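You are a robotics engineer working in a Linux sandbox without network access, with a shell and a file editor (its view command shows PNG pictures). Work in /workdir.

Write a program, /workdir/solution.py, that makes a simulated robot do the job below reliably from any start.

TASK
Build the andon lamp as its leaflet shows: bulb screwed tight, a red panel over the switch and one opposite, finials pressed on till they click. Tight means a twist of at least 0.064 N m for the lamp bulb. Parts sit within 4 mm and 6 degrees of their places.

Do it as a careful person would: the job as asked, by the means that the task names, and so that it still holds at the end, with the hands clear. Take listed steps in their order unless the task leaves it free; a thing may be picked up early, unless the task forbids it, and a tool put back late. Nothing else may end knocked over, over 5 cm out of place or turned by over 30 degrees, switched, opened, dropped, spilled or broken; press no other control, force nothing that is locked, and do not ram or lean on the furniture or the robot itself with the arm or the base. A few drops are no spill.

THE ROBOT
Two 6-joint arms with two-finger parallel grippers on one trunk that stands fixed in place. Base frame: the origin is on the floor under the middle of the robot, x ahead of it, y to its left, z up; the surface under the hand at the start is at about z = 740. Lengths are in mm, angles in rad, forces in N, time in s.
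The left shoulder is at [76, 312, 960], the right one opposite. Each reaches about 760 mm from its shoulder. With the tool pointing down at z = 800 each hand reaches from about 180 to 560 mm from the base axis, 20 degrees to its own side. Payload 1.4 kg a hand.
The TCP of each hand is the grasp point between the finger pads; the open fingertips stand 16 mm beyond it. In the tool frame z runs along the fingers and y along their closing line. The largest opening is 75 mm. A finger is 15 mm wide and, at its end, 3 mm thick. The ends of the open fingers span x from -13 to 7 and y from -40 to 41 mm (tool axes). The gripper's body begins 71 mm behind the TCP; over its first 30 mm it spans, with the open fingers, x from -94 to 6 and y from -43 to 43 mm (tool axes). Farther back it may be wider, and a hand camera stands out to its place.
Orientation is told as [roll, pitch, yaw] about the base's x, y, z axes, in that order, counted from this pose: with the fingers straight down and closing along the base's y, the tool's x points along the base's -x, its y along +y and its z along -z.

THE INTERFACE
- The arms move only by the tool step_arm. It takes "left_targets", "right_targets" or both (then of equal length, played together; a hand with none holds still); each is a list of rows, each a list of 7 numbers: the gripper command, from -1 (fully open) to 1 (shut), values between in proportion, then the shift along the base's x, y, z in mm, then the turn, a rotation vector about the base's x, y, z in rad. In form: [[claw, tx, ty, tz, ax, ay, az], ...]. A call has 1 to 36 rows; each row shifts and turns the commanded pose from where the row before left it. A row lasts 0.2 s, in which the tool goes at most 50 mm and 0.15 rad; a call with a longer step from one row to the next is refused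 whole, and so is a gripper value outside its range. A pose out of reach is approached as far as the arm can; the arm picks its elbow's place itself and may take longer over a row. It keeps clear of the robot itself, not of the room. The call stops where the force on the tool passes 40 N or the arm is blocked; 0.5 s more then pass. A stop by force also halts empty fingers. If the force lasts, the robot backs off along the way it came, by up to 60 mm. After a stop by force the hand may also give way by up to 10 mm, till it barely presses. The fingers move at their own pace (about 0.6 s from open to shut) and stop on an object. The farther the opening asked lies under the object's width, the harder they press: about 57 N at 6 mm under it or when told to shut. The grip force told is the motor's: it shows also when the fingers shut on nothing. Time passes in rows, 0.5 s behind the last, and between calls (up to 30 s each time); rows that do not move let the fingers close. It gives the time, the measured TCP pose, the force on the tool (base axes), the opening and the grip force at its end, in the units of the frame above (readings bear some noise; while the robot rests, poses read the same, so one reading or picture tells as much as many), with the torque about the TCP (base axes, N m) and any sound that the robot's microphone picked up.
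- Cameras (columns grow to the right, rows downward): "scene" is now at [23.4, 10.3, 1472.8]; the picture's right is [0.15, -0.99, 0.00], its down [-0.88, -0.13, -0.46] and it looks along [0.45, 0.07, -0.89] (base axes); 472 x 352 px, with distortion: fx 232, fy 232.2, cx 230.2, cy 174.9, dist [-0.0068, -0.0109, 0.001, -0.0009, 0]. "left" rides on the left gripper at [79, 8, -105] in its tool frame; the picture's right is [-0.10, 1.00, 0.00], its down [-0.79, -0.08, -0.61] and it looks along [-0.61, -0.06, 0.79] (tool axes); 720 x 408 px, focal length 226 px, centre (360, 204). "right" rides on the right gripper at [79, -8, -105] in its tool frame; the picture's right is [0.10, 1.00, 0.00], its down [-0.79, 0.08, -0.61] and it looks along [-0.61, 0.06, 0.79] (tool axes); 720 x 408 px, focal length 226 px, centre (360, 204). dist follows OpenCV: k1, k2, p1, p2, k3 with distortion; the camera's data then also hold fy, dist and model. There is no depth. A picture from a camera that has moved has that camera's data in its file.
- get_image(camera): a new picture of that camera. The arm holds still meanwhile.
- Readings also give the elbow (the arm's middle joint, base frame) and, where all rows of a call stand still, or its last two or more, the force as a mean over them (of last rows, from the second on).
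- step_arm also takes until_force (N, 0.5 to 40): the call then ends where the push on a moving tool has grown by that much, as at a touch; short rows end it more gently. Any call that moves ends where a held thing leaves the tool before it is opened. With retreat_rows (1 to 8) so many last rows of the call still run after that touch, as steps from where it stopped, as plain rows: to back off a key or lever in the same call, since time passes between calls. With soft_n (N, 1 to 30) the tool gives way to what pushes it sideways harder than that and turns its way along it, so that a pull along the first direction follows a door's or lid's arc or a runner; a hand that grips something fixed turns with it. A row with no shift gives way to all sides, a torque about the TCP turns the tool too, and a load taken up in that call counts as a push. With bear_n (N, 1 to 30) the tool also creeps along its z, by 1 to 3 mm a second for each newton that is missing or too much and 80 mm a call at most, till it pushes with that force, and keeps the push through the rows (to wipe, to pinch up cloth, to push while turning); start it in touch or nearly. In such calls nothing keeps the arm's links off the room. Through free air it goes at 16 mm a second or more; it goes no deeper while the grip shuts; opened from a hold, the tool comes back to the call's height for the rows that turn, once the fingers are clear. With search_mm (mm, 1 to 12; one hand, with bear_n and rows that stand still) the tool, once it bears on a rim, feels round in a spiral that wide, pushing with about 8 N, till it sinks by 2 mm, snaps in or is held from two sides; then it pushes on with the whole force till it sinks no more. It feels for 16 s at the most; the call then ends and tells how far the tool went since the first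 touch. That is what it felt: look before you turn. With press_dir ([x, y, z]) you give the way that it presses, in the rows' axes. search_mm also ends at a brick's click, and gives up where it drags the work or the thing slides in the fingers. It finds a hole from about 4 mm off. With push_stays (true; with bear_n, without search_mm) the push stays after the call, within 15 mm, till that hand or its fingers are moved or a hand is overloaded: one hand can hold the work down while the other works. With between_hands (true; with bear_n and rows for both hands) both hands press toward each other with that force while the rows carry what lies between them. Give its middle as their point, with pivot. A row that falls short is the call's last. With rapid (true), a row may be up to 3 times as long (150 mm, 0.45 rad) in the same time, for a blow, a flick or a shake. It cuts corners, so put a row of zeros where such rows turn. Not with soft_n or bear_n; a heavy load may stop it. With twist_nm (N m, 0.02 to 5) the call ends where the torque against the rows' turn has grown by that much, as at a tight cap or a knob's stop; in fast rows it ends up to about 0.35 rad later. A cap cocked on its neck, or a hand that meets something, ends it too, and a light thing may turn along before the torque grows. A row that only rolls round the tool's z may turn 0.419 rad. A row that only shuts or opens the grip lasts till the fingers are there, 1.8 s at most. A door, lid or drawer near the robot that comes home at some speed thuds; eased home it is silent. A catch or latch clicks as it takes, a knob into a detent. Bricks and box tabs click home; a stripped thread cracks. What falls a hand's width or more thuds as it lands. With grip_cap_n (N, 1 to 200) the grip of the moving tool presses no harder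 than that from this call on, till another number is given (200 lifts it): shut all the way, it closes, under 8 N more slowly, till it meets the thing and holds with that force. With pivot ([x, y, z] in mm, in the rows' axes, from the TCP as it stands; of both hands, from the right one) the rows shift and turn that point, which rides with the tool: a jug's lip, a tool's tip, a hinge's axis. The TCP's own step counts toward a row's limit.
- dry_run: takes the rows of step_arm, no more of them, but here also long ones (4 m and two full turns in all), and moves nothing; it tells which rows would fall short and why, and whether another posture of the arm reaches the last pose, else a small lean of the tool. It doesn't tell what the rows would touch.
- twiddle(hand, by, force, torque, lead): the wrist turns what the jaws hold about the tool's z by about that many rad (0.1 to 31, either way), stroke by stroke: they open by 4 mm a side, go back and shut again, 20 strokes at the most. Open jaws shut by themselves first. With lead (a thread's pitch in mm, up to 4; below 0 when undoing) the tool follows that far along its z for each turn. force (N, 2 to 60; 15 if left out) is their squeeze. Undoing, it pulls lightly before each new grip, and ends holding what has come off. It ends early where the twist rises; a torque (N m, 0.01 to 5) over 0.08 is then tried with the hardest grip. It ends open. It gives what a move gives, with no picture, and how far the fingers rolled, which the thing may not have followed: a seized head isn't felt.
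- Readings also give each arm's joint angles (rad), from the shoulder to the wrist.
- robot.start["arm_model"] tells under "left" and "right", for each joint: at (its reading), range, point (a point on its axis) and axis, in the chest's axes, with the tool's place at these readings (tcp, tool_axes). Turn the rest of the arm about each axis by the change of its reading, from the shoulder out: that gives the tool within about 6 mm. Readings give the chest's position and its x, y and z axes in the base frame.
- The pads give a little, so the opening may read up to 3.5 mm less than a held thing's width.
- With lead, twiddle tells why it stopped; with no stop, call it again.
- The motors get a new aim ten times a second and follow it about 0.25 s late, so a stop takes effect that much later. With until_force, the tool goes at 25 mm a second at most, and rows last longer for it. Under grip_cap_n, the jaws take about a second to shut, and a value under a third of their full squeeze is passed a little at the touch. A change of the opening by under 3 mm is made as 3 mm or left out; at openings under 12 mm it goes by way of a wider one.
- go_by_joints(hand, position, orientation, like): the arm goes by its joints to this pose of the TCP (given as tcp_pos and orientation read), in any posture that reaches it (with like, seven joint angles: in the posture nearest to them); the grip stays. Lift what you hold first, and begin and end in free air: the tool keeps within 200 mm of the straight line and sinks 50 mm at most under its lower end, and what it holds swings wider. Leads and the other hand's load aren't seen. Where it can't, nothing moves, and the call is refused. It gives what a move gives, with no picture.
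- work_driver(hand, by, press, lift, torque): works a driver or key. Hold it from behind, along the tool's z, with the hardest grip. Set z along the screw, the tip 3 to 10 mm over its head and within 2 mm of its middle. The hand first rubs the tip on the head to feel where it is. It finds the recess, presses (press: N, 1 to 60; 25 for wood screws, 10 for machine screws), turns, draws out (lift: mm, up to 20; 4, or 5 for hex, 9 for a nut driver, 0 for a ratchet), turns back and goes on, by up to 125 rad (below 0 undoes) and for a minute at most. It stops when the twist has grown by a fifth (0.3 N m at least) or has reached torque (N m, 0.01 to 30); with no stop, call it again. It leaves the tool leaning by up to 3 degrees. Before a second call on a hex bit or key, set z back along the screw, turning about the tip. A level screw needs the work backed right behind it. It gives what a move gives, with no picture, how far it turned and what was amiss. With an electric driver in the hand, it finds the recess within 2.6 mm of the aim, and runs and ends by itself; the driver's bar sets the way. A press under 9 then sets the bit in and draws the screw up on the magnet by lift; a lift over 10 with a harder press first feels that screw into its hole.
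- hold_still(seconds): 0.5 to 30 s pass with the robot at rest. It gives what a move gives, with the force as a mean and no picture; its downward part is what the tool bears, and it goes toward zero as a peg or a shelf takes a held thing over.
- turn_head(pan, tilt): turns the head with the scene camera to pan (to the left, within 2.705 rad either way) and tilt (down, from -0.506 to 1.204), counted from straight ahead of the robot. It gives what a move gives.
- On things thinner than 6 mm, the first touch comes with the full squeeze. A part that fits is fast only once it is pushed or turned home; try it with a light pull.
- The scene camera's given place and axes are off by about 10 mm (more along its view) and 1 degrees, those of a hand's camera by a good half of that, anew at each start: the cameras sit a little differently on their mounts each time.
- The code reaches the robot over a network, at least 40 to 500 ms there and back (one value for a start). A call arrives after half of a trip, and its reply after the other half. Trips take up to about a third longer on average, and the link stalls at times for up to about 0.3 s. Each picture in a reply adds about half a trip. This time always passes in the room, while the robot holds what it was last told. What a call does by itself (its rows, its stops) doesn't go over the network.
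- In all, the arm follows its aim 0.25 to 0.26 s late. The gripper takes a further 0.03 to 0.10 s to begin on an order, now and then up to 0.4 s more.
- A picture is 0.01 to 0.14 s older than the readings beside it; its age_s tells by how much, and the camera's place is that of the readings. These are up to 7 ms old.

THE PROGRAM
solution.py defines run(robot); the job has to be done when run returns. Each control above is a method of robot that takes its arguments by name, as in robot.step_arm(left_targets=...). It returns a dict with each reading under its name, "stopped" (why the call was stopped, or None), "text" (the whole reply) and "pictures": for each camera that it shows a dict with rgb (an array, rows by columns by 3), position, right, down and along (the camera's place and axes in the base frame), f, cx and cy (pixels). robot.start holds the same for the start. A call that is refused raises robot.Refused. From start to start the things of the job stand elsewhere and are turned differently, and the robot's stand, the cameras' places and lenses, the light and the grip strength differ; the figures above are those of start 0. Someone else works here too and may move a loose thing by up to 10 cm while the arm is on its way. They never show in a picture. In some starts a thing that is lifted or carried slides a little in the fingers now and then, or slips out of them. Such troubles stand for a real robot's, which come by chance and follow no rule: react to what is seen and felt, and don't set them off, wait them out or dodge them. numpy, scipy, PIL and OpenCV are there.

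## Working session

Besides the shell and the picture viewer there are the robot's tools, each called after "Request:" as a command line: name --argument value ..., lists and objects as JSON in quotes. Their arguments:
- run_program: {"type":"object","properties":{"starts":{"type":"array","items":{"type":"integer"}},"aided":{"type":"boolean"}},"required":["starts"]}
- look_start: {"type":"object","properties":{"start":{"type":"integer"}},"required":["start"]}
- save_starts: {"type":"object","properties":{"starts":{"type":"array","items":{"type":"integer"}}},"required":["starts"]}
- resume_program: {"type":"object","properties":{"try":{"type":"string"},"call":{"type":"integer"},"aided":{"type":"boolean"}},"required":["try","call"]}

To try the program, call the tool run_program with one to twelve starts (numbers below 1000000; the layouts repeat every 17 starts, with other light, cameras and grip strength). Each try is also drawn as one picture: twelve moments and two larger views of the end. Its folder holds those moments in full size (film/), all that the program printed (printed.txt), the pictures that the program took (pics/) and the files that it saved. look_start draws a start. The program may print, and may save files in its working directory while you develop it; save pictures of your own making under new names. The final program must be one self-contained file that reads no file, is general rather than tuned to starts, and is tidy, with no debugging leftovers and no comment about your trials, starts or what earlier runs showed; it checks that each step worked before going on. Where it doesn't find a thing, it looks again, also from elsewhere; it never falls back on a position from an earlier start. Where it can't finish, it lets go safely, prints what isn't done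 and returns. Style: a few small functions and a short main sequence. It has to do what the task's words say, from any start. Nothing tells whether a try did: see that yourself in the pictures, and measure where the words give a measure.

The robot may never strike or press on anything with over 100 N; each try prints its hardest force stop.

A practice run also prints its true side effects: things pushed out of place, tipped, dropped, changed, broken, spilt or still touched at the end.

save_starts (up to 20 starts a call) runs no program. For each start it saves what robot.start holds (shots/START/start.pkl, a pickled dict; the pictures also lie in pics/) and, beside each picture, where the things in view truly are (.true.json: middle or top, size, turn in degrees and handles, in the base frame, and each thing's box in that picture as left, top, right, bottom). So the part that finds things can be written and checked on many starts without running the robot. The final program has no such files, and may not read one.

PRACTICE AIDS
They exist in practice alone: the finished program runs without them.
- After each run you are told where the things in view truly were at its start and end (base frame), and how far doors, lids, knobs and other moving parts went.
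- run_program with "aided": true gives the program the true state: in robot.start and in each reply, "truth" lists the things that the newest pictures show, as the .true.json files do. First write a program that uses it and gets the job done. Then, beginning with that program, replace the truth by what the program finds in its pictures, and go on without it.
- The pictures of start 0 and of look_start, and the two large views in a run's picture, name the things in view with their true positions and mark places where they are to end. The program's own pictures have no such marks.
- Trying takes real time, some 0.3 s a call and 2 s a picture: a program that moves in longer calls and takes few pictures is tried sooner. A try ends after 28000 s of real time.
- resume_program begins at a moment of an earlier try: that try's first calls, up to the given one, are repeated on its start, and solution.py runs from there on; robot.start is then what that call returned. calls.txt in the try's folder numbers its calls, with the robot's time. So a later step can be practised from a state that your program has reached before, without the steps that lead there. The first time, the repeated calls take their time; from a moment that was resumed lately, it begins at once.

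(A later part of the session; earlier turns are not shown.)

```bash
cd /workdir && cat src/d_kinematics.py src/e_arm.py src/f_room.py
```

```text
# ---------------------------------------------------------------- kinematics

LOWEST = np.array([-2.583, -1.536, 0.035, -1.536, 0.035, -2.059])
HIGHEST = np.array([3.019, 2.059, 3.054, 1.536, 3.107, 2.059])
UPPER_ARM, FOREARM, FOREARM_BEND, WRIST = 264.0, 252.24, 0.2402, 74.0
TOOL_DOWN = np.diag([-1.0, 1, -1, 1])
FLANGE = TOOL_DOWN @ pose([44, 0, 166.3])


def spin(axis, angle):
    """Turns about a coordinate axis, for any array of angles."""
    i, j = (axis + 1) % 3, (axis + 2) % 3
    T = np.tile(np.eye(4), np.shape(angle) + (1, 1))
    T[..., i, i] = T[..., j, j] = np.cos(angle)
    T[..., j, i], T[..., i, j] = np.sin(angle), -np.sin(angle)
    return T


def links(side, q):
    """Poses of forearm, wrist and tool in the robot's frame, for joint angles q[..., 6]."""
    q = np.moveaxis(q, -1, 0)
    shoulder = pose([60, 300 * side, 960]) @ spin(2, -side * q[0]) @ pose(20 * X) @ spin(1, q[1])
    forearm = shoulder @ pose(UPPER_ARM * Z) @ spin(1, q[2] - np.pi / 2)
    wrist = forearm @ pose([245, 0, 60]) @ spin(1, q[3] - np.pi / 2) @ pose(-WRIST * Z)
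    return forearm, wrist, wrist @ spin(0, side * (q[4] - np.pi / 2)) @ spin(2, side * q[5]) @ FLANGE


def joint_angles(side, T):
    """Joint angles for tool poses T[..., 4, 4]; out of reach, the arm comes out stretched."""
    wrist = T @ inv(FLANGE)
    x, y, z = np.moveaxis(wrist[..., :3, 3] - [60, 300 * side, 960], -1, 0)
    heading = np.arctan2(y, x)
    R = spin(2, -heading) @ wrist
    pitch, roll = np.arctan2(R[..., 0, 2], R[..., 2, 2]), np.arctan2(R[..., 1, 0], R[..., 1, 1])
    lean = -np.arcsin(np.clip(R[..., 1, 2], -1, 1))
    out, up = np.hypot(x, y) - 20 + WRIST * np.sin(pitch), z + WRIST * np.cos(pitch)
    span = np.hypot(out, up)
    bend = np.arccos(np.clip((span ** 2 - UPPER_ARM ** 2 - FOREARM ** 2) / (2 * UPPER_ARM * FOREARM), -1, 1))
    shoulder = np.arctan2(out, up) - np.arctan2(FOREARM * np.sin(bend), UPPER_ARM + FOREARM * np.cos(bend))
    elbow = bend + FOREARM_BEND
    return np.stack([-side * heading, shoulder, elbow, pitch - shoulder - elbow + np.pi,
                     side * lean + np.pi / 2, side * roll], -1)


def reach_left(q):
    """How far joint angles lie inside their limits, and from the stretched elbow, in rad."""
    return np.minimum(np.minimum(q - LOWEST, HIGHEST - q).min(-1), 0.5 * (q[..., 2] - FOREARM_BEND - 0.15))


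# ---------------------------------------------------------------- one arm

OPEN = 75.0
SHAKE = np.outer([20, -17, 14, -11, 8, -5, 2, 0], [0.6, 1.7, -1.2, 1.2, 1, 0.9]) / 1000
# Errors of an arm: its stand, joint zeros, sag per joint, tool offset, and play in the joints.
STAND, ZERO, SAG, TIP, PLAY = (slice(6 * i, 6 * i + 6) for i in range(5))
ERROR_SPREAD = np.r_[15, 15, 10, np.array([10, 10, 12, 5, 4, 3, 50, 45, 50, 1, 4, 4, 7, 4, 1]) / 1000,
                     0.6, 0.6, 0.6, np.array([3, 3, 3, 2.6, 1.1, 1, 1.5, 2, 1.6]) / 1000]
STIFFNESS = np.array([80, 80, 80, 10, 10, 10]) * 1000.0
USUAL_SAG, BACKLASH = np.array([[0, 8, 4, 10, 0, 0], [0, 0, 0, 1.8, 2.6, 0.8]]) / 1000


class Setback(Exception):
    """A step did not work out, and may be tried again."""


def gravity_loads(side, q):
    """Roughly how hard gravity turns each joint, on a scale of one."""
    def height(angles):
        return apply_each(links(side, angles)[2], np.array([-40.0, 0, -110]))[..., 2]

    sinking = (height(q)[..., None] - height(q[..., None, :] + 1e-4 * np.eye(6))) / 1e-4
    return sinking / [400, 400, 250, 130, 60, 20]


def apply_each(T, points):
    return (T[..., :3, :3] @ points[..., None])[..., 0] + T[..., :3, 3]


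def claw_for(width):
    return float(np.clip(1 - 2 * width / OPEN, -1, 1))


def paces(rows):
    """Shares of the way after each row of a move that starts and ends gently."""
    count = int(rows) + 3 if rows > 0.5 else 1
    pace = np.minimum(np.arange(1, count + 1), np.arange(count, 0, -1)).clip(0, 3)
    return np.cumsum(pace) / pace.sum()


class Arm:
    """Moves one arm, and keeps an estimate of how its true pose differs from its readings."""

    def __init__(self, robot, name):
        self.robot, self.name, self.side = robot, name, 1 if name == "left" else -1
        self.stand = np.eye(4)
        self.errors, self.cover = np.zeros(30), np.diag(ERROR_SPREAD ** 2)
        right, along = (unit(np.array([a, b * self.side, c])) * s for a, b, c, s in
                        ((-0.098, 0.995, 0, self.side), (-0.609, -0.06, 0.791, 1)))
        self.mount = frame(right, np.cross(along, right), along, [79, 8 * self.side, -104.5])
        self.fingers = [Shape(finger_solids(s, s == self.side)) for s in (1, -1)]
        self.palm = Shape(palm_solids(self.side))
        self.held, self.claw, self.heard = None, -1.0, ""
        self.refused, self.balked = [], []
        self.read(robot.start)
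        self.aim = self.seen_at = self.q

    def read(self, reply):
        tool = pose(reply[self.name + "_tcp_pos"],
                    Rotation.from_euler("xyz", reply[self.name + "_orientation"]).as_rotvec())
        self.q = joint_angles(self.side, tool @ TOOL_DOWN)
        self.width, self.reply = reply[self.name + "_grip_width"], reply
        self.heard += reply.get("heard", "")
        self.force, self.torque = (np.array(reply[self.name + key]) for key in ("_ft_force", "_torque"))

    def slack(self, q, errors):
        load = gravity_loads(self.side, q)
        return errors[ZERO] + errors[PLAY] + (USUAL_SAG + errors[SAG]) * load + BACKLASH * np.tanh(8 * load)

    def frames(self, q, errors=None):
        """True poses of forearm, wrist and tool in the world, at readings q."""
        e = self.errors if errors is None else errors
        forearm, wrist, tool = links(self.side, q + self.slack(q, e))
        return pose(*e[STAND].reshape(2, 3)) @ self.stand @ np.stack(
            [forearm, wrist, tool @ pose(*e[TIP].reshape(2, 3))], -3)

    @property
    def tool(self):
        return self.frames(self.q)[2]

    def angles(self, T):
        """Readings that put the tool at the poses T, and how far inside the reach they are."""
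        stand, tip = (pose(*self.errors[part].reshape(2, 3)) for part in (STAND, TIP))
        true = joint_angles(self.side, inv(stand @ self.stand) @ T @ inv(tip))
        q = true - self.slack(true - self.slack(true, self.errors), self.errors)
        missed = norm(self.frames(q)[..., 2, :3, 3] - T[..., :3, 3], axis=-1)
        return q, np.where(missed < 0.3, reach_left(q), -1)

    def rough_reach(self, T):
        q = joint_angles(self.side, inv(self.stand) @ T)
        return np.where(q[..., 2] > FOREARM_BEND + 1e-3, reach_left(q), -1)

    def doubt(self):
        """Covariance of the tool's pose, and the gain that turns a correction of it into errors."""
        kept = np.ones(30)
        kept[PLAY] = np.exp(-abs(self.q - self.seen_at).max() / 0.4 - 0.02)
        self.errors, self.seen_at = self.errors * kept, self.q
        self.cover = self.cover * np.outer(kept, kept) + np.diag((1 - kept ** 2) * ERROR_SPREAD ** 2)
        H = slopes(lambda step: self.frames(self.q, self.errors + step)[2], 30)
        spread = H @ self.cover @ H.T
        return spread, self.cover @ H.T @ inv(spread)

    def learn(self, correction, narrowing, gain):
        self.errors = self.errors + gain @ correction
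        self.cover = self.cover - gain @ narrowing @ gain.T

    def hand(self, width=None):
        """The gripper's bodies in the tool's frame."""
        half = (self.width if width is None else width) / 2
        return [(self.fingers[0], pose(half * Y)), (self.fingers[1], pose(-half * Y)),
                (self.palm, np.eye(4)), (MOTOR, np.eye(4))]

    def lost_hold(self):
        return self.held is not None and self.width < max(self.grip - 9, min(self.grip / 2, 9))

    def picture(self):
        return View(self.robot.get_image(camera=self.name)["pictures"][self.name])

    def steps(self, path):
        tools = links(self.side, np.array(path))[2]
        return np.array([gap(a, b) for a, b in zip(tools, tools[1:])])

    def play(self, path, **options):
        """Sends joint angles as rows."""
        stops = [self.aim, *np.clip(path, LOWEST, HIGHEST)]
        steps = self.steps(stops)
        counts = np.maximum(norm(steps[:, :3], axis=1) / 48, norm(steps[:, 3:], axis=1) / 0.14).astype(int) + 1
        path = [q for a, b, n in zip(stops, stops[1:], counts) for q in np.linspace(a, b, n + 1)[1:]]
        for first in range(0, len(path), 36):
            part = np.array(path[first:first + 36])
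            rows = [[self.claw, *map(float, step)] for step in self.steps(np.r_[[self.aim], part])]
            self.read(self.robot.step_arm(**{self.name + "_targets": rows}, **options))
            self.aim = part[-1]
            short = "out of reach" in self.reply["text"]
            if "robot's body" in self.reply["text"]:
                self.refused.append(path[-1])
            if self.reply["stopped"] or short or self.lost_hold() or abs(self.q - self.aim)[:3].max() > 0.3:
                self.aim = self.q
                raise Setback(f"the {self.name} arm was stopped: {self.reply['stopped'] or 'it fell short'}")

    def eased(self, start, end, speed):
        """Joint angles for each row of a smooth move at about this many mm a second."""
        steps = self.steps(np.linspace(start, end, 11))
        rows = 10 * max(norm(steps[:, :3], axis=1).max() / min(0.2 * speed, 45),
                        norm(steps[:, 3:], axis=1).max() / min(0.001 * speed, 0.135))
        return list(start + np.outer(paces(rows), end - start))

    def move(self, stops, shake=True):
        """Moves through joint angles in free air; a fading shake at the end frees the joints of their friction."""
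        path = [q for a, b in zip([self.aim] + list(stops), stops) for q in self.eased(a, b, 200)]
        self.play(path + list(path[-1] + SHAKE) * shake)
        if shake:
            self.aim = self.q

    def reachable(self, T, margin=-0.04):
        """Readings for the poses T; where the wrist would bend too far, the tool leans about its point instead."""
        q, reach = self.angles(T)
        for _ in range(3):
            excess = (q[..., 3:4] - HIGHEST[3] + 0.025).clip(0, 0.1)
            if excess.any():
                T, axes = T.copy(), self.frames(q)[..., 1, :3, 1]
                T[..., :3, :3] = Rotation.from_rotvec(-0.6 * excess * axes).as_matrix() @ T[..., :3, :3]
                q, reach = self.angles(T)
        if np.min(reach) < margin:
            raise Setback(f"out of the {self.name} arm's reach")
        return q

    def glide(self, T, shake=False, speed=80):
        """Moves the tool's aim straight to a pose."""
        start = self.frames(self.aim)[2]
        step = gap(start, T)
        shares = paces(5 * norm(step * [1, 1, 1, 150, 150, 150]) / speed)
        path = list(self.reachable(np.array([nudged(start, share * step) for share in shares])))
        self.play(path + list(path[-1] + SHAKE) if shake else path)

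    def settle(self, T, tolerance=1.0, tries=2):
        """Brings the tool straight to a pose in free air, as exactly as it can."""
        for _ in range(tries):
            self.glide(T, shake=True)
            self.aim, miss = self.q, gap(self.tool, T)
            if norm(miss[:3] * [1, 1, 0.5]) < tolerance:
                break

    def softness(self, q, point):
        """How far each joint gives at readings q[n], for each newton with which a point of the tool pushes."""
        moved = apply_each(self.frames(q[:, None] + 1e-4 * np.eye(7, 6, -1))[:, :, 2], point)
        return (moved[:, 1:] - moved[:, :1]) / 1e-4 / STIFFNESS[:, None]

    def strength(self, q):
        """How hard the fingertips can press down at readings q[n], before the aim leads too far for the robot."""
        pushes = np.arange(2, 46, 2)
        aims = q - np.multiply.outer(pushes, self.softness(q, 13 * Z)[..., 2])
        tool, led = links(self.side, q)[2], links(self.side, aims)[2]
        near = (norm((led - tool)[..., :3, 3], axis=-1) < 138) & ((led * tool)[..., :3, :3].sum((-1, -2)) > 1 + 2 * np.cos(0.46))
        return 2 * np.cumprod(near & (reach_left(aims) > -0.01), axis=0).sum(0)

    def feel(self, T, point, steps, **options):
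        """Works the tool through small steps about the pose T, with the joints trembling against their friction.

        Each step tells its number of rows, and the shift, the turn about the point and the push at the point
        that are reached by then.  The aim leads the soft joints by as much as they give under that push.
        """
        ends = np.cumsum([step[0] for step in steps])
        rows = np.arange(1, ends[-1] + 1)
        values = np.array([np.interp(rows, ends, column) for column in np.array([np.r_[s[1:]] for s in steps]).T]).T
        q = self.reachable(np.array([pose(point + v[:3], v[3:6]) @ pose(-point) @ T for v in values]), -0.12)
        give = np.einsum("njk,nk->nj", self.softness(q, apply(inv(T), point)), values[:, 6:])
        tremble = np.outer((-1) ** rows * np.minimum(1, (ends[-1] - rows) / 4), 0.7 * SHAKE[0])
        self.play(q + give + tremble, **options)

    def set_fingers(self, width, **options):
        self.claw = claw_for(width)
        self.play([self.aim], **options)


# ---------------------------------------------------------------- keeping clear

ROOMY = 32.0
LEVER = np.array([400, 400, 300, 200, 200, 100])
TRUNK = Shape(box("black", (-200, 147), 832, (600, 852)) + box("black", (-60, 75), 110, (852, 1600))
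              + [block for y, half in itertools.product((300, -300), ((45, 28), (28, 45)))
                 for block in placed(box("black", 2 * half[0], 2 * half[1], (852, 975)), pose([60, y, 0]))])
OPEN_HAND = Shape(placed(finger_solids(1, False), pose(37.5 * Y)) + placed(finger_solids(-1, False), pose(-37.5 * Y)))
LIMBS = [Shape(box("white", (0, 245), 80, (-35, 100))), Shape(box("black", 80, 90, (-40, 112)))]


@functools.cache
def skin(shape, spacing):
    """Points spread over the faces of a body."""
    points = []
    for _, corners in shape.solids:
        for triangle in corners[ConvexHull(corners).simplices]:
            n = int(norm(triangle - np.roll(triangle, 1, 0), axis=1).max() / spacing * 2) + 1
            points.append([(i, j, n - i - j) for i in range(n + 1) for j in range(n + 1 - i)] @ triangle / n)
    points = np.concatenate(points)
    outermost = points[np.argsort(-norm(points - points.mean(0), axis=1))]
    return outermost[np.unique(outermost // spacing, axis=0, return_index=True)[1]]


@functools.cache
def patches(shape, spacing):
    """The skin of a body in bunches of 16 neighbouring points."""
    bunches, ready = [skin(shape, spacing)], []
    while bunches:
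        p = bunches.pop()
        if len(p) <= 16:
            ready.append(np.resize(p, (16, 3)))
        else:
            bunches += np.array_split(p[np.argsort(p[:, np.ptp(p, axis=0).argmax()])], 2)
    return np.array(ready)


class Obstacles:
    """Bodies in the world, each of their solids taken as a block."""

    def __init__(self, bodies, roomy=16.0):
        self.roomy = roomy
        self.into = np.array([pose(-c.mean(0)) @ inv(T) for shape, T in bodies for c in shape.corners])
        self.half = np.concatenate([np.ptp(shape.corners, axis=1) / 2 for shape, _ in bodies])

    @staticmethod
    def distance(local, half):
        out = abs(local) - half
        return norm(np.maximum(out, 0), axis=-1) + np.minimum(out.max(-1), 0)

    def gaps(self, points):
        """Distance from each point to the nearest block."""
        return functools.reduce(np.minimum, (self.distance(apply(T, points), half)
                                             for T, half in zip(self.into, self.half)))

    def clearance(self, shape, poses, spacing, berth=0.0):
        """Free room round a body at each of its poses, less the berth it needs, as far as it matters."""
        points = patches(shape, spacing)
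        centres = points.mean(1)
        radii, middle = norm(points - centres[:, None], axis=2).max(1), centres.mean(0)
        local = self.into @ poses[:, None]
        bound = norm(points - middle, axis=2).max() + berth + self.roomy
        which, block = np.nonzero(self.distance(apply_each(local, middle), self.half) < bound)
        local, half = local[which, block, :3].transpose(0, 2, 1), self.half[block, None]
        pair, patch = np.nonzero(self.distance(centres @ local[:, :3] + local[:, 3:], half) < radii + berth + self.roomy)
        near = self.distance(points[patch] @ local[pair, :3] + local[pair, 3:], half[pair]).min(1)
        room = np.full(len(poses), self.roomy)
        np.minimum.at(room, which[pair], near - berth)
        return room


def arm_clearance(arm, q, obstacles, width, load=None):
    """Free room round the arm at joint angles q[n]; load is (shape, pose in the tool's frame)."""
    forearm, wrist, tool = np.moveaxis(arm.frames(q), 1, 0)
    parts = [(finger, tool @ slid(s * width / 2, Y), 4, 0) for finger, s in zip(arm.fingers, (1, -1))]
    parts += [(arm.palm, tool, 8, 2), (HEEL, tool, 10, 0), (MOTOR, tool, 10, 3), (BRACKET, tool, 8, 3)]
    parts += [(load[0], tool @ load[1], 6, 0)] if load else []
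    limbs = [(shape, T, 16, 6) for shape, T in zip(LIMBS, (forearm, wrist))]
    trunk, told = Obstacles([(TRUNK, np.eye(4))]), links(arm.side, q)[2]
    own = [(OPEN_HAND, told, 12, 28), (MOTOR, told, 16, 12), (BRACKET, told, 16, 0)]
    own += [(load[0], told @ load[1], 12, 10)] if load else []
    refused = [norm((q - bad) * LEVER, axis=1) / 4 - 10 for bad in arm.refused]
    return np.min([obstacles.clearance(*part) for part in parts + limbs]
                  + [2 * trunk.clearance(*part) for part in own] + refused, axis=0)


def way_up(arm, q, clearance):
    """Joint angles that lead from q up and out into the open, step by step."""
    way = [q]
    for stride in (15, 20, 25, 30, 40, 50, 60, 70):
        steps = way[-1] + stride * unit(RANDOM.normal([0, -0.7, -0.3, 0, 0, 0], 1, (50, 6))) / LEVER
        room = clearance(np.r_[steps, (steps + way[-1]) / 2]).reshape(2, -1)
        downward, height = arm.frames(steps)[:, 2, 2, 2:].T
        worth = room.min(0) + room[0] + height.clip(None, 430) - 80 * downward + 1000 * reach_left(steps).clip(None, 0.04)
        way.append(steps[worth.argmax()])
    return way[1:]


def shortest_way(nodes, free):
    """The shortest chain of free steps from the first node to the second, or None."""
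    cost, known = norm((nodes[:, None] - nodes) * LEVER, axis=2) + 60, set()
    for _ in range(150):
        _, following = dijkstra(cost, indices=1, return_predecessors=True)
        way = [0]
        while way[-1] not in (1, -9999):
            way.append(following[way[-1]])
        if way[-1] != 1:
            break
        for a, b in sorted(zip(way, way[1:]), key=lambda pair: cost[pair]):
            if (a, b) not in known and not free(nodes[a], nodes[b]):
                cost[[a, b]] *= 1.03
                cost[a, b] = cost[b, a] = np.inf
                break
            known.add((a, b))
        else:
            return list(nodes[way[1:]])
    return None


def route(arm, goal, clearance):
    """Joint angles to pass on a free way to the goal: the farther from its ends, the more room it keeps."""
    ends = nodes = np.array([arm.aim, goal])
    allowed = 0.8 * clearance(ends) - 1
    for growth, most, extra in ((0.25, 30, None), (0.25, 30, 0), (0.15, 24, 20), (0.08, 16, 30), (0.04, 10, 60)):
        def blocked(q):
            need = allowed + growth * norm((q[:, None] - ends) * LEVER, axis=2)
            return clearance(q) < need.min(1).clip(None, most)

        if extra is not None:
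            ups = np.array([way_up(arm, end, clearance) for end in ends])
            between = ups[0, -1] + RANDOM.uniform(0, 1, (extra, 1)) * (ups[1, -1] - ups[0, -1])
            nodes = np.r_[ups.reshape(-1, 6), between + RANDOM.normal(0, 0.2, (extra, 6))]
            nodes = np.r_[ends, nodes[(reach_left(nodes) > 0.02) & ~blocked(nodes)]]
        way = shortest_way(nodes, lambda a, b: not blocked(np.linspace(a, b, int(norm((b - a) * LEVER) / 16) + 3)).any())
        if way:
            print("  tight route", most) if most < 24 else None  #dbg
            return way
    raise Setback("no free way for the arm")
```

```bash
cd /workdir && cat src/g_bench.py src/h_find.py src/i_detect.py
```

```text
# ---------------------------------------------------------------- the bench and what is on it

PARKED = np.array([-0.72, -0.05, 1.55, 1.4, 1.57, -0.3])
LIFT = 30.0
SEEN_TWICE = np.array([1.0, 1.0, 0.8, 0.02, 0.02, 0.02])
IN_RACK = np.array([0.8, 1.5, 0.3, 0.004, 0.02, 0.01])
NUDGED = np.array([2.0, 2.0, 0.015])
STANDING = np.array([0.5, 0.5, 0.3, 0.004, 0.004, 0.02])


class Thing:
    """Something on the bench, with the covariance of its pose.  While it is held, its pose is in the tool's frame.

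    A part that lies loose has a rest, which is its way of lying; lift is the height at which it comes free.
    """

    def __init__(self, kind, T, spread=SEEN_TWICE, landmark=False):
        self.kind, self.shape, self.pose = kind, SHAPES[kind], T
        self.cover, self.landmark, self.seated = np.diag(np.square(spread)), landmark, False
        self.rest, self.lift, self.doubted, self.unseen, self.balks = None, LIFT, False, 0, 0


def kit():
    """The things whose places on the board are given."""
    things = [Thing("table", np.eye(4)), Thing("bin", np.eye(4))]
    things += [Thing(kind, np.eye(4), landmark=True) for kind in ("board", "stands", "base")]
    things += [Thing("post", pose([*stand, 88]), STANDING, True) for stand in STANDS]
    return things + [Thing(kind, pose([*rack, 62], np.pi / 2 * Z), IN_RACK)
                     for kind, rack in zip(2 * ["red panel", "cream panel"], RACKS)]


class Bench:
    """The robot's picture of the bench, kept up to date with its cameras."""

    def __init__(self, robot):
        self.robot, self.things = robot, kit()
        self.arms = [Arm(robot, "left"), Arm(robot, "right")]
        self.head_error, self.astray = np.eye(4), []
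        self.base = next(thing for thing in self.things if thing.kind == "base")
        self.base.seated, self.lamp_cover = True, np.diag(NUDGED ** 2) / 25
        self.seats = lamp_seats(self.base)

    def other(self, arm):
        return self.arms[arm is self.arms[0]]

    def held(self):
        return self.arms[0].held or self.arms[1].held

    def next_seat(self, kind):
        return next(seat for seat in self.seats if seat.kind == kind and not seat.part)

    def lose(self, part, place):
        """Forgets a part that is not where it was, and notes where to look for it."""
        self.things = [thing for thing in self.things if thing is not part]
        self.astray.append((part.kind, place))
        for seat in self.seats:
            seat.part = None if seat.part is part else seat.part

    def loose(self):
        return [t for t in self.things if t.rest is not None and t not in (arm.held for arm in self.arms)]

    def bodies(self, without=()):
        """Shapes and poses of the things that no hand holds."""
        left_out = [*without, *(arm.held for arm in self.arms)]
        return [(thing.shape, thing.pose) for thing in self.things if thing not in left_out]

    def arm_bodies(self, arm):
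        forearm, wrist, tool = arm.frames(arm.q)
        hand = arm.hand() + [(BRACKET, np.eye(4))]
        return [(shape, tool @ T) for shape, T in hand] + list(zip(LIMBS, (forearm, wrist)))

    def obstacles(self, without=(), more=()):
        """What stands on the table and the board."""
        floor = [t for t in self.things if t.kind in ("table", "board")]
        return Obstacles(self.bodies([*without, *floor]) + list(more))

    def travel(self, arm, goal, shake=True):
        """Takes an arm to joint angles on a free way, once the other arm is parked."""
        other = self.other(arm)
        if abs(other.q - PARKED).max() > 0.1 and goal is not PARKED:
            self.travel(other, PARKED, shake=False)
        obstacles, load = Obstacles(self.bodies() + self.arm_bodies(other), ROOMY), arm.held and (arm.held.shape, arm.held.pose)
        width = max(arm.width, OPEN * (1 - arm.claw) / 2)
        arm.move(route(arm, goal, lambda q: arm_clearance(arm, q, obstacles, width, load)), shake)

    def match(self, arm, view, spread, free, marks):
        """Fits the tool's pose, the lamp's slide and the poses of the free things to a hand camera's picture."""
        tool, eye = arm.tool, inv(arm.mount)

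        def model(x):
            world = eye @ inv(nudged(tool, x[:6]))
            lamp = world @ self.lamp_slide(x[6:9])
            poses = [nudged(t.pose, step) for t, step in zip(free, x[9:].reshape(-1, 6))] + [t.pose for t in marks]
            return [[(t.shape, (lamp if t.seated else world) @ T) for t, T in zip([*free, *marks], poses)]]

        rest = self.bodies([*free, *marks]) + self.arm_bodies(self.other(arm))
        hand = arm.hand() + ([(arm.held.shape, arm.held.pose)] if arm.held else [])
        others = [(shape, eye @ inv(tool) @ T) for shape, T in rest] + [(shape, eye @ T) for shape, T in hand]
        prior = block_diag(spread, self.lamp_cover, *(t.cover + 1e-8 * np.eye(6) for t in free))
        faith = [1] * len(free) + [1 if t.landmark else 0.01 for t in marks]
        lost, fits = np.trace(spread[3:, 3:]) > 0.02 ** 2, []
        for attempt in range(10 if lost else 1):
            fit = Fit([view], model, [others], prior, faith=faith)
            fit.y[:6] = RANDOM.normal(0, 1, 6) * (attempt > 0)
            fit.share, fit.length = fit.align().support()
            fit.quality = fit.share @ (fit.length * faith) / (fit.length @ faith + 50)
            fit.good, fit.lost = bool(fit.quality > (0.55 if lost else 0.28)), lost
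            fits.append(fit)
            if fit.quality > 0.65:
                break
        return max(fits, key=lambda fit: fit.quality)

    def look(self, arm, free=(), view=None):
        """Takes a picture, and corrects the poses of the arm, the lamp and the free things by it."""
        fresh, view = not view, view or arm.picture()
        spread, gain = arm.doubt()
        marks = [t for t in self.things if t.kind not in ("table", "bin") and t not in [*free, self.held()]]
        view.pose = arm.tool @ arm.mount
        view.others = view.sees([body for a in self.arms for body in self.arm_bodies(a)])
        fit = self.match(arm, view, spread, free, marks)
        lamp = fit.length * [t.seated for t in [*free, *marks]]
        view.placed, view.lamp_amiss = fit.good, lamp.sum() > 400 and fit.share @ lamp < 0.27 * lamp.sum()
        view.quality, view.lamp = fit.quality, (round(fit.share @ lamp / (lamp.sum() + 1), 2), round(lamp.sum()))  #dbg
        if fresh and view.lamp_amiss and not fit.lost and self.find_lamp(view):
            return self.look(arm, free, view)
        for k, thing in enumerate(free):
            thing.pose = nudged(thing.pose, fit.x[6 * k + 9:6 * k + 15])
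            thing.share, thing.length = fit.share[k], fit.length[k]
        if view.placed:
            arm.learn(fit.x[:6], spread - fit.covariance[:6, :6], gain)
            self.move_lamp(self.lamp_slide(fit.x[6:9]))
            self.lamp_cover = fit.covariance[6:9, 6:9] + np.diag(NUDGED ** 2) / 400
        view.pose = arm.tool @ arm.mount
        return view

    def find_lamp(self, view):
        """Searches a picture for a lamp that was pushed aside; tells whether it was found."""
        seated = [thing for thing in self.things if thing.seated]
        others = view.sees(self.bodies(seated)) + view.others

        def model(x):
            return [view.sees([(t.shape, self.lamp_slide(x) @ t.pose) for t in seated])]

        for attempt in range(24):
            fit = Fit([view], model, [others], [55, 55, 0.2])
            fit.y = RANDOM.normal(0, min(attempt / 8, 1), 3)
            share, length = fit.search((8, 5, 3, 2, 1.2), 300, 0.4).refine().support()
            if share @ length > 0.5 * length.sum() + 60:
                print("  LAMP FOUND", fit.x * [1, 1, 1000], attempt, round(share @ length / length.sum(), 2))  #dbg
                self.move_lamp(self.lamp_slide(fit.x))
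                self.lamp_cover = np.diag(NUDGED ** 2)
                return True
        print("  lamp not found", view.lamp)  #dbg
        return False

    def lamp_slide(self, step):
        """The motion of the lamp when it slides and turns on the board."""
        return self.base.pose @ pose([*step[:2], 0], step[2] * Z) @ inv(self.base.pose)

    def move_lamp(self, motion):
        for thing in self.things:
            if thing.seated:
                thing.pose = motion @ thing.pose

    def head_view(self):
        view = View(self.robot.get_image(camera="scene")["pictures"]["scene"])
        view.pose = self.head_error @ self.arms[0].stand @ view.told
        view.others = view.sees([body for arm in self.arms for body in self.arm_bodies(arm)])
        return view

    def find_board(self, view):
        """Sets the world frame from a picture of the head camera."""
        bodies = [(t.shape, t.pose) for t in self.things if t.kind != "table"]
        for _ in range(12):
            guess = pose([RANDOM.normal(465, 25), RANDOM.uniform(-100, 200), 751])
            view.pose = inv(guess) @ view.told

            def model(x):
                return [[(shape, inv(view.pose) @ pose(x[:3], x[3:]) @ T) for shape, T in bodies]]

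            fit = Fit([view], model, [[(SHAPES["table"], inv(view.pose))]], [45, 70, 12, 0.015, 0.015, 0.04])
            share, _ = fit.search((8, 5, 3, 2, 1.2), 1200).refine().support()
            if share[3] > 0.5 and share.mean() > 0.4:
                world = guess @ pose(fit.x[:3], fit.x[3:])
                scale = (view.told[2, 3] - 751) / (view.told[2, 3] - world[2, 3])
                upright = pose(view.told[:3, 3] + scale * (world - view.told)[:3, 3], twist(world)[5] * Z)
                self.head_error = inv(world) @ upright
                for arm in self.arms:
                    arm.stand = inv(upright)
                view.pose = inv(world) @ view.told
                return True
        return False

    def find_leaflet(self, view):
        others = [(shape, inv(view.pose) @ T) for shape, T in self.bodies()]
        best = 0, pose([150, 40, TABLE_TOP])
        for y in (-60, 10, 80, 150):
            def at(x):
                return pose([200 + x[0], y + x[1], TABLE_TOP], x[2] * Z)

            fit = Fit([view], lambda x: [[(SHAPES["leaflet"], inv(view.pose) @ at(x))]], [others], [30, 40, 0.08])
            share = fit.search((6, 3, 1.5)).refine().support()[0][0]
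            if share > max(best[0], 0.4):
                best = share, at(fit.x)
        self.things.append(Thing("leaflet", best[1]))


def calibrate_mount(arm, views, widths):
    """Finds where the camera sits on the hand from the gripper's outline in its own pictures."""
    def model(x):
        return [[(shape, inv(nudged(arm.mount, x)) @ T) for shape, T in arm.hand(w)[:3]] for w in widths]

    others = [[(MOTOR, inv(arm.mount))]] * len(views)
    fits = [Fit(views, model, others, [5, 5, 5, 0.008, 0.008, 0.008]).search((8, 5, 3, 2)).refine((4, 3, 2, 1.5))
            for _ in range(3)]
    best = max(fits, key=lambda fit: fit.support()[0].mean())
    arm.mount = nudged(arm.mount, best.x)


# ---------------------------------------------------------------- looking round

def ground(points):
    """Height of the board or the table under points."""
    x, y = points[..., 0], points[..., 1]
    return np.where((x > FELT[0][0] - 3) & (x < FELT[0][1] + 3) & (abs(y) < FELT[1][1] + 3), 0.0, TABLE_TOP)


def floor_grid(bench, step, centre, radius):
    """Points just over the places round a centre where a part may lie."""
    points = np.mgrid[-270:235:step, -540:600:step, 0:1].reshape(3, -1).T.astype(float)
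    points = points[norm(points[:, :2] - centre[:2], axis=1) < radius]
    points[:, 2] = ground(points) + 10
    for leaflet in (t for t in bench.things if t.kind == "leaflet"):
        x, y, _ = apply(inv(leaflet.pose), points).T
        points = points[(x < 0) | (abs(y) > 215)]
    return points


def insight(view, camera, points, bodies):
    """How well a camera would show the points, from 0 where they are hidden to 1 where they are near."""
    seen = apply(inv(camera), points)
    uv = view.project(seen)
    shown = view.holds(uv, 10) & (seen[:, 2] > 30)
    shown[shown] = view.cast(bodies, uv[shown])[0] > seen[shown, 2] - 2
    return shown * (1 - np.exp(-(320 / np.maximum(seen[:, 2], 150)) ** 4))


def viewpoints(bench, arm, points, wish, distance):
    """Reachable, roomy joint angles from which the hand camera looks at the points that are wished for."""
    n = 3000
    turns = spin(2, RANDOM.uniform(-np.pi, np.pi, n)) @ spin(1, RANDOM.normal(0, 0.4, n))
    tools = turns @ spin(0, RANDOM.normal(0, 0.3, n)) @ TOOL_DOWN
    spot = arm.mount[:3, 3] + np.outer(RANDOM.uniform(*distance, n), [-0.25, 0, 0.97])
    tools[:, :3, 3] = points[RANDOM.choice(len(points), n, p=wish / wish.sum())] - apply_each(tools, spot)
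    q, reach = arm.angles(tools)
    q = q[(reach > 0.08) & (tools[:, 2, 3] > distance[0] - 115)][:150]
    return q[arm_clearance(arm, q, Obstacles(bench.bodies(), ROOMY), arm.width) >= ROOMY]


def best_viewpoint(bench, arms, points, wish, distance, liking):
    """The arm and joint angles with which a hand camera shows most of the points that are wished for."""
    best, wanted = (0, None, None), wish > 0.05 * wish.max()
    for arm in arms:
        hand = [(shape, inv(arm.mount) @ T) for shape, T in arm.hand()]
        change = abs(bench.other(arm).q - PARKED).max() > 0.1
        for q in viewpoints(bench, arm, points, wish, distance)[:40]:
            camera = arm.frames(q)[2] @ arm.mount
            bodies = [(shape, inv(camera) @ T) for shape, T in bench.bodies(bench.loose())] + hand
            worth = wish[wanted] @ insight(arm.lens, camera, points[wanted], bodies) * liking(camera[:3, 3])
            worth /= 1 + 0.1 * abs(q - arm.q).max() + 0.4 * change
            if worth > best[0]:
                best = worth, arm, q
    return best[1:]


# ---------------------------------------------------------------- finding loose parts

UPRIGHT, ON_SIDE, ON_END, UPSIDE_DOWN = (pose(turn=np.pi / 2 * t) for t in (0 * X, X, Y, 2 * X))
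# For each kind of part: its main material, and the ways in which it can lie.
LOOKS = {
    "battery": ("green", [UPRIGHT, pose(turn=0.55 * X), ON_SIDE, ON_END]),
    "holder": ("white", [UPRIGHT, ON_SIDE, UPSIDE_DOWN]),
    "bulb": ("glass", [ON_END, pose(turn=2.1 * Y)]),
    "plain rail": ("dark", [UPRIGHT, ON_SIDE]),
    "lipped rail": ("light", [UPRIGHT, ON_SIDE, UPSIDE_DOWN]),
    "finial": ("brass", [UPRIGHT, ON_END]),
    "post": ("post", [ON_END]),
    "red panel": ("red", [ON_SIDE]),
    "cream panel": ("cream", [ON_SIDE]),
}
ROUND, REVERSIBLE = ("bulb", "finial"), ("battery", "plain rail")
HUES = np.array([[1, -1, 0], [0, -1, 1], [1 / 3, 1 / 3, 1 / 3]], np.float32).T
WARMTH = np.array([0.025, -0.045, -0.04])
SURE, LIKELY, POSSIBLE = 0.42, 0.3, 0.15
LYING_FLAT = np.array([3, 3, 0.3, 0.005, 0.005, 0.12])
LYING_ASLANT = np.array([3, 3, 3, 0.12, 0.12, 0.12])


def coarse_grid(view):
    return np.mgrid[2:view.size[1]:4, 2:view.size[0]:4][::-1].transpose(1, 2, 0)


def mask(view, bodies):
    """For every fourth pixel, the depth up to which a part would show apart from the bodies, and their material."""
    uv = coarse_grid(view)
    depth, _, material, _ = view.cast(bodies, uv.reshape(-1, 2))
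    low = apply(view.pose, view.rays(uv.reshape(-1, 2)) * depth[:, None])[:, 2] < 1
    floor = low & np.isin(material, [MATERIAL[name] for name in ("felt", "table", "light")])
    depth = np.where(floor, depth + 25, depth - 45).reshape(uv.shape[:2])
    return cv2.erode(depth, np.ones((2, 2))), material.reshape(uv.shape[:2])


def study(bench, view):
    """Prepares a picture for finding parts: masks what stands there anyway, and takes colours against the felt."""
    view.open, material = mask(view, view.sees(bench.bodies(bench.loose())) + view.others)
    view.depth = view.open
    colour, usual = np.log(view.smooth(0.7) + 25), LOG_COLOUR[MATERIAL["felt"]]
    felt = colour[2::4, 2::4][material == MATERIAL["felt"]]
    felt = np.percentile(felt, 55, axis=0) if len(felt) > 50 else usual
    view.tint = (colour - felt.astype(np.float32)) @ HUES
    view.palette = (np.minimum(LOG_COLOUR - usual + felt, np.log(275)) - felt) @ HUES
    return view


def likeness(view, tint, material):
    """How much colours look like a material, from 0 to 1, in plain light, in glare or in light thrown back by wood."""
    mean = view.palette[MATERIAL[material]]
    glare = 0.25 * (view.palette[MATERIAL["white"]] - mean)
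    spread = [0.04, 0.04, 0.12 if mean[2] > 0 else 0.22] + np.array([0.2, 0.2, 0.1]) * abs(mean)
    cover = np.diag(spread ** 2) + np.outer(glare, glare) + np.outer(WARMTH, WARMTH)
    off = (tint - (mean + 0.3 * glare).astype(np.float32)) @ np.linalg.cholesky(inv(cover)).astype(np.float32)
    return 1 / (1 + np.einsum("...i,...i", off, off) / 6) ** 2


def probe(view, points):
    """Colours at points[n, m] of the world, and the weight of each: zero where it is hidden."""
    seen = apply(inv(view.pose).astype(np.float32), points.astype(np.float32))
    uv = view.project(seen).astype(np.float32)
    cell = (uv / 4).astype(int)
    depth = view.depth[cell[..., 1].clip(0, len(view.depth) - 1), cell[..., 0].clip(0, view.depth.shape[1] - 1)]
    z = np.maximum(seen[..., 2], 1)
    weight = (view.holds(uv) & (z > 30) & (z < depth)) * np.minimum(view.f / z, 1.5)
    return np.concatenate([cv2.remap(view.tint, rows, None, cv2.INTER_LINEAR)
                           for rows in np.array_split(uv, len(uv) // 30000 + 1)]), weight


def resting(kind, rest):
    """A part lying on z = 0 in one of its ways."""
    T = LOOKS[kind][1][rest]
    return raised(T, -apply(T, SHAPES[kind].points)[:, 2].min())


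@functools.cache
def stencil(kind, rest):
    """Points of a part just inside and just outside its outline as seen from above; of a round part, from the side."""
    T = ON_END if kind in ROUND else LOOKS[kind][1][rest]
    above = View(dict(f=9000, cx=100.5, cy=100.5, rgb=np.zeros((201, 201, 3)),
                      right=X, down=-Y, along=-Z, position=9000 * Z))
    uv = np.mgrid[:201, :201][::-1].reshape(2, -1).T
    depth = above.cast([(SHAPES[kind], inv(above.pose) @ T)], uv)[0].reshape(201, 201)
    inset = cv2.distanceTransform((depth < 9100).astype(np.uint8), cv2.DIST_L2, 5)
    ring = cv2.findContours((inset > 3).astype(np.uint8), cv2.RETR_EXTERNAL, cv2.CHAIN_APPROX_NONE)[0][0][:, 0]
    count = 12 + len(ring) // 16
    u, v = ring[np.arange(count) * len(ring) // count].T
    dv, du = np.gradient(cv2.GaussianBlur(inset, (0, 0), 1.5))
    inside = np.c_[u - 100, 100 - v, (9000 - depth[v, u]) * (kind not in ROUND)]
    outside = inside + 7 * unit(np.c_[-du[v, u], dv[v, u], np.zeros(count)])
    return apply(inv(T), inside), apply(inv(T), outside)


def stencil_scores(kind, rest, poses, views):
    """How well the pictures show a part's colour inside its outline and another outside, at each pose."""
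    inside, outside = stencil(kind, rest)
    axes, places = poses[:, :3, :3].transpose(0, 2, 1).copy(), poses[:, None, :3, 3]
    score, total = 0, 0.5 * len(inside)
    for view in views:
        if kind in ROUND:
            axes[:, 1] = unit(np.cross(axes[:, 2], places[:, 0] - view.pose[:3, 3]))
        (a, weight), (b, _) = probe(view, inside @ axes + places), probe(view, outside @ axes + places)
        contrast, like = np.sqrt(np.einsum("...i,...i", a - b, a - b)), likeness(view, a, LOOKS[kind][0])
        if kind == "bulb":
            like = np.where(inside[:, 2] < -12, 0.3 + 0.5 * likeness(view, a, "steel"), like)
        score += (weight * like * contrast / (contrast + 0.15)).sum(1)
        total += weight.sum(1)
    return score / total


def proposals(kind, views, places):
    """Likely poses of a kind of part near the places, the best first, each with its way of lying."""
    material, rests = LOOKS[kind]
    round_about = 16 * np.array([0 * X, X, Y, -X, -Y])
    salience, total = 0, 0.5
    for view in views:
        tint, weight = probe(view, places[:, None] + round_about)
        contrast = norm(tint[:, 1:] - tint[:, :1], axis=2).max(1)
        salience += weight[:, 0] * likeness(view, tint[:, 0], material) * contrast / (contrast + 0.15)
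        total += weight[:, 0]
    chance = (salience / total) ** 4 + 1e-12
    found = []
    for rest in range(len(rests)):
        T, inside = resting(kind, rest), stencil(kind, rest)[0]
        n = 300 * len(inside) if len(places) > 5000 else 80 * len(inside)
        poses = spin(2, RANDOM.uniform(0, 2 * np.pi, n)) @ T
        anchors = apply_each(poses, inside[RANDOM.integers(len(inside), size=n)] * RANDOM.uniform(0.6, 1, (n, 1)))
        poses[:, :2, 3] += (places[RANDOM.choice(len(places), n, p=chance / chance.sum())] - anchors)[:, :2]
        poses[:, 2, 3] += ground(poses[:, :3, 3])
        size = norm(inside, axis=1).max()
        for jitter in (1.0, 0.7, 0.4, 0.25, 0):
            scores = stencil_scores(kind, rest, poses, views)
            best = distinct(poses, scores, 0.3 * size, 16 if jitter else 8)
            poses, scores = poses[best], scores[best]
            if jitter:
                poses = np.concatenate([poses, jittered(np.repeat(poses, 40, axis=0), size, jitter)])
        found += [(score, rest, T) for score, T in zip(scores, poses)]
    return sorted(found, key=lambda item: -item[0])


def distinct(poses, scores, apart, count):
    """Indices of the best poses that differ in place or heading."""
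    marks = np.c_[poses[:, :3, 3] / apart, 0.8 * poses[:, :2, 2], 0.02 * apart * poses[:, :2, 0]]
    scores, chosen = scores.copy(), []
    while len(chosen) < count and scores.max() >= 0:
        chosen.append(scores.argmax())
        scores[norm(marks - marks[chosen[-1]], axis=1) < 1] = -1
    return chosen


def jittered(poses, size, scale):
    steps = RANDOM.normal(0, scale, (len(poses), 6))
    turns = Rotation.from_rotvec(steps[:, 3:] * [3, 3, 6] / max(size, 20)).as_matrix()
    out = poses.copy()
    out[:, :3, :3] = turns @ poses[:, :3, :3]
    out[:, :3, 3] += steps[:, :3] * [3, 3, 2]
    out[:, :2, 3] += poses[:, :2, 0] * RANDOM.normal(0, scale * size / 8, (len(poses), 1))
    return out


def fitted(kind, T, spread, views, bodies):
    """A part fitted to pictures from a first guess, with the share of its outline that they confirm.

    Each picture after the first may lie a little off, as the cameras' places are not known exactly.
    """
    def model(x):
        shifts = np.r_[0, 0, x[6:]].reshape(-1, 2)
        return [[(SHAPES[kind], pose([*shift, 0]) @ inv(view.pose) @ nudged(T, x[:6]))]
                for view, shift in zip(views, shifts)]

    cover = block_diag(np.diag(spread ** 2) if spread.ndim == 1 else spread, 0.4 * np.eye(2 * len(views) - 2))
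    fit = Fit(views, model, [view.sees(bodies) + view.others for view in views], cover, 3.0)
    unsure = fit.unsure()
    blurs = [blur for blur in (6, 3.5, 2) if blur < 0.6 * unsure] + [1.2]
    part = Thing(kind, nudged(T, fit.search(blurs, 60 + 60 * len(blurs)).refine().x[:6]))
    part.share, part.length = (value[0] for value in fit.support())
    part.merit = 0.6 * part.share
    return part


def level(kind, rest, T):
    """The pose near T in which a part lies flat on the board or the table."""
    flat = resting(kind, rest)
    turn = T @ inv(flat)
    flat = pose([*T[:2, 3], 0], np.arctan2(turn[1, 0] - turn[0, 1], turn[0, 0] + turn[1, 1]) * Z) @ flat
    points = apply(flat, skin(SHAPES[kind], 6))
    return raised(flat, np.percentile(ground(points[points[:, 2] < 2.5]), 60))


def settled(kind, rest, T, views, bodies):
    """The better of two fits: lying flat on the board or the table, or lying aslant."""
    flat, aslant = (fitted(kind, *guess, views, bodies)
                    for guess in ((level(kind, rest, T), LYING_FLAT), (T, LYING_ASLANT)))
    flat.share += 0.04 + 1.5 / norm(SHAPES[kind].points, axis=1).max()
    part = max(flat, aslant, key=lambda part: part.share)
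    part.merit = part.share * np.sqrt(0.03 + stencil_scores(kind, rest, part.pose[None], views)[0])
    part.rest, part.flat = rest, part is flat
    if kind in REVERSIBLE and part.pose[2, 2] < -0.3:
        part.pose = part.pose @ UPSIDE_DOWN
    return part


def detect(bench, kind, views, places, hint=None):
    """The likeliest part of this kind that the pictures show near the places and that is not known yet."""
    bodies = bench.bodies()
    known, loose = Obstacles(bodies), [(t.shape, t.pose) for t in bench.loose()]
    for view in views:
        view.depth = np.minimum(view.open, mask(view, view.sees(loose))[0]) if loose else view.open
    places = places[known.gaps(places) > 3]
    guesses = proposals(kind, views, places) if len(places) else []
    if hint:
        guesses.insert(0, (guesses[0][0] if guesses else 0, hint.rest, hint.pose))
    found, reach = None, 6 + 0.4 * norm(SHAPES[kind].points, axis=1).max()
    for _ in range(5):
        if not guesses or found and (found.merit > SURE or guesses[0][0] < 0.1):
            break
        place = guesses[0][2][:3, 3]
        here = [g for g in guesses if norm(g[2][:3, 3] - place) < reach]
        guesses = [g for g in guesses if norm(g[2][:3, 3] - place) >= reach]
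        best = sorted(views, key=lambda view: -probe(view, place[None, None] + 8 * np.eye(3))[1].sum())[:3]
        parts = [settled(kind, rest, T, best, bodies) for score, rest, T in here[:6] if score >= 0.65 * here[0][0]]
        parts = [part for part in parts if known.gaps(part.pose[None, :3, 3])[0] > 0]
        found = max(parts + [found] * bool(found), key=lambda part: part.merit, default=None)
    return found
```

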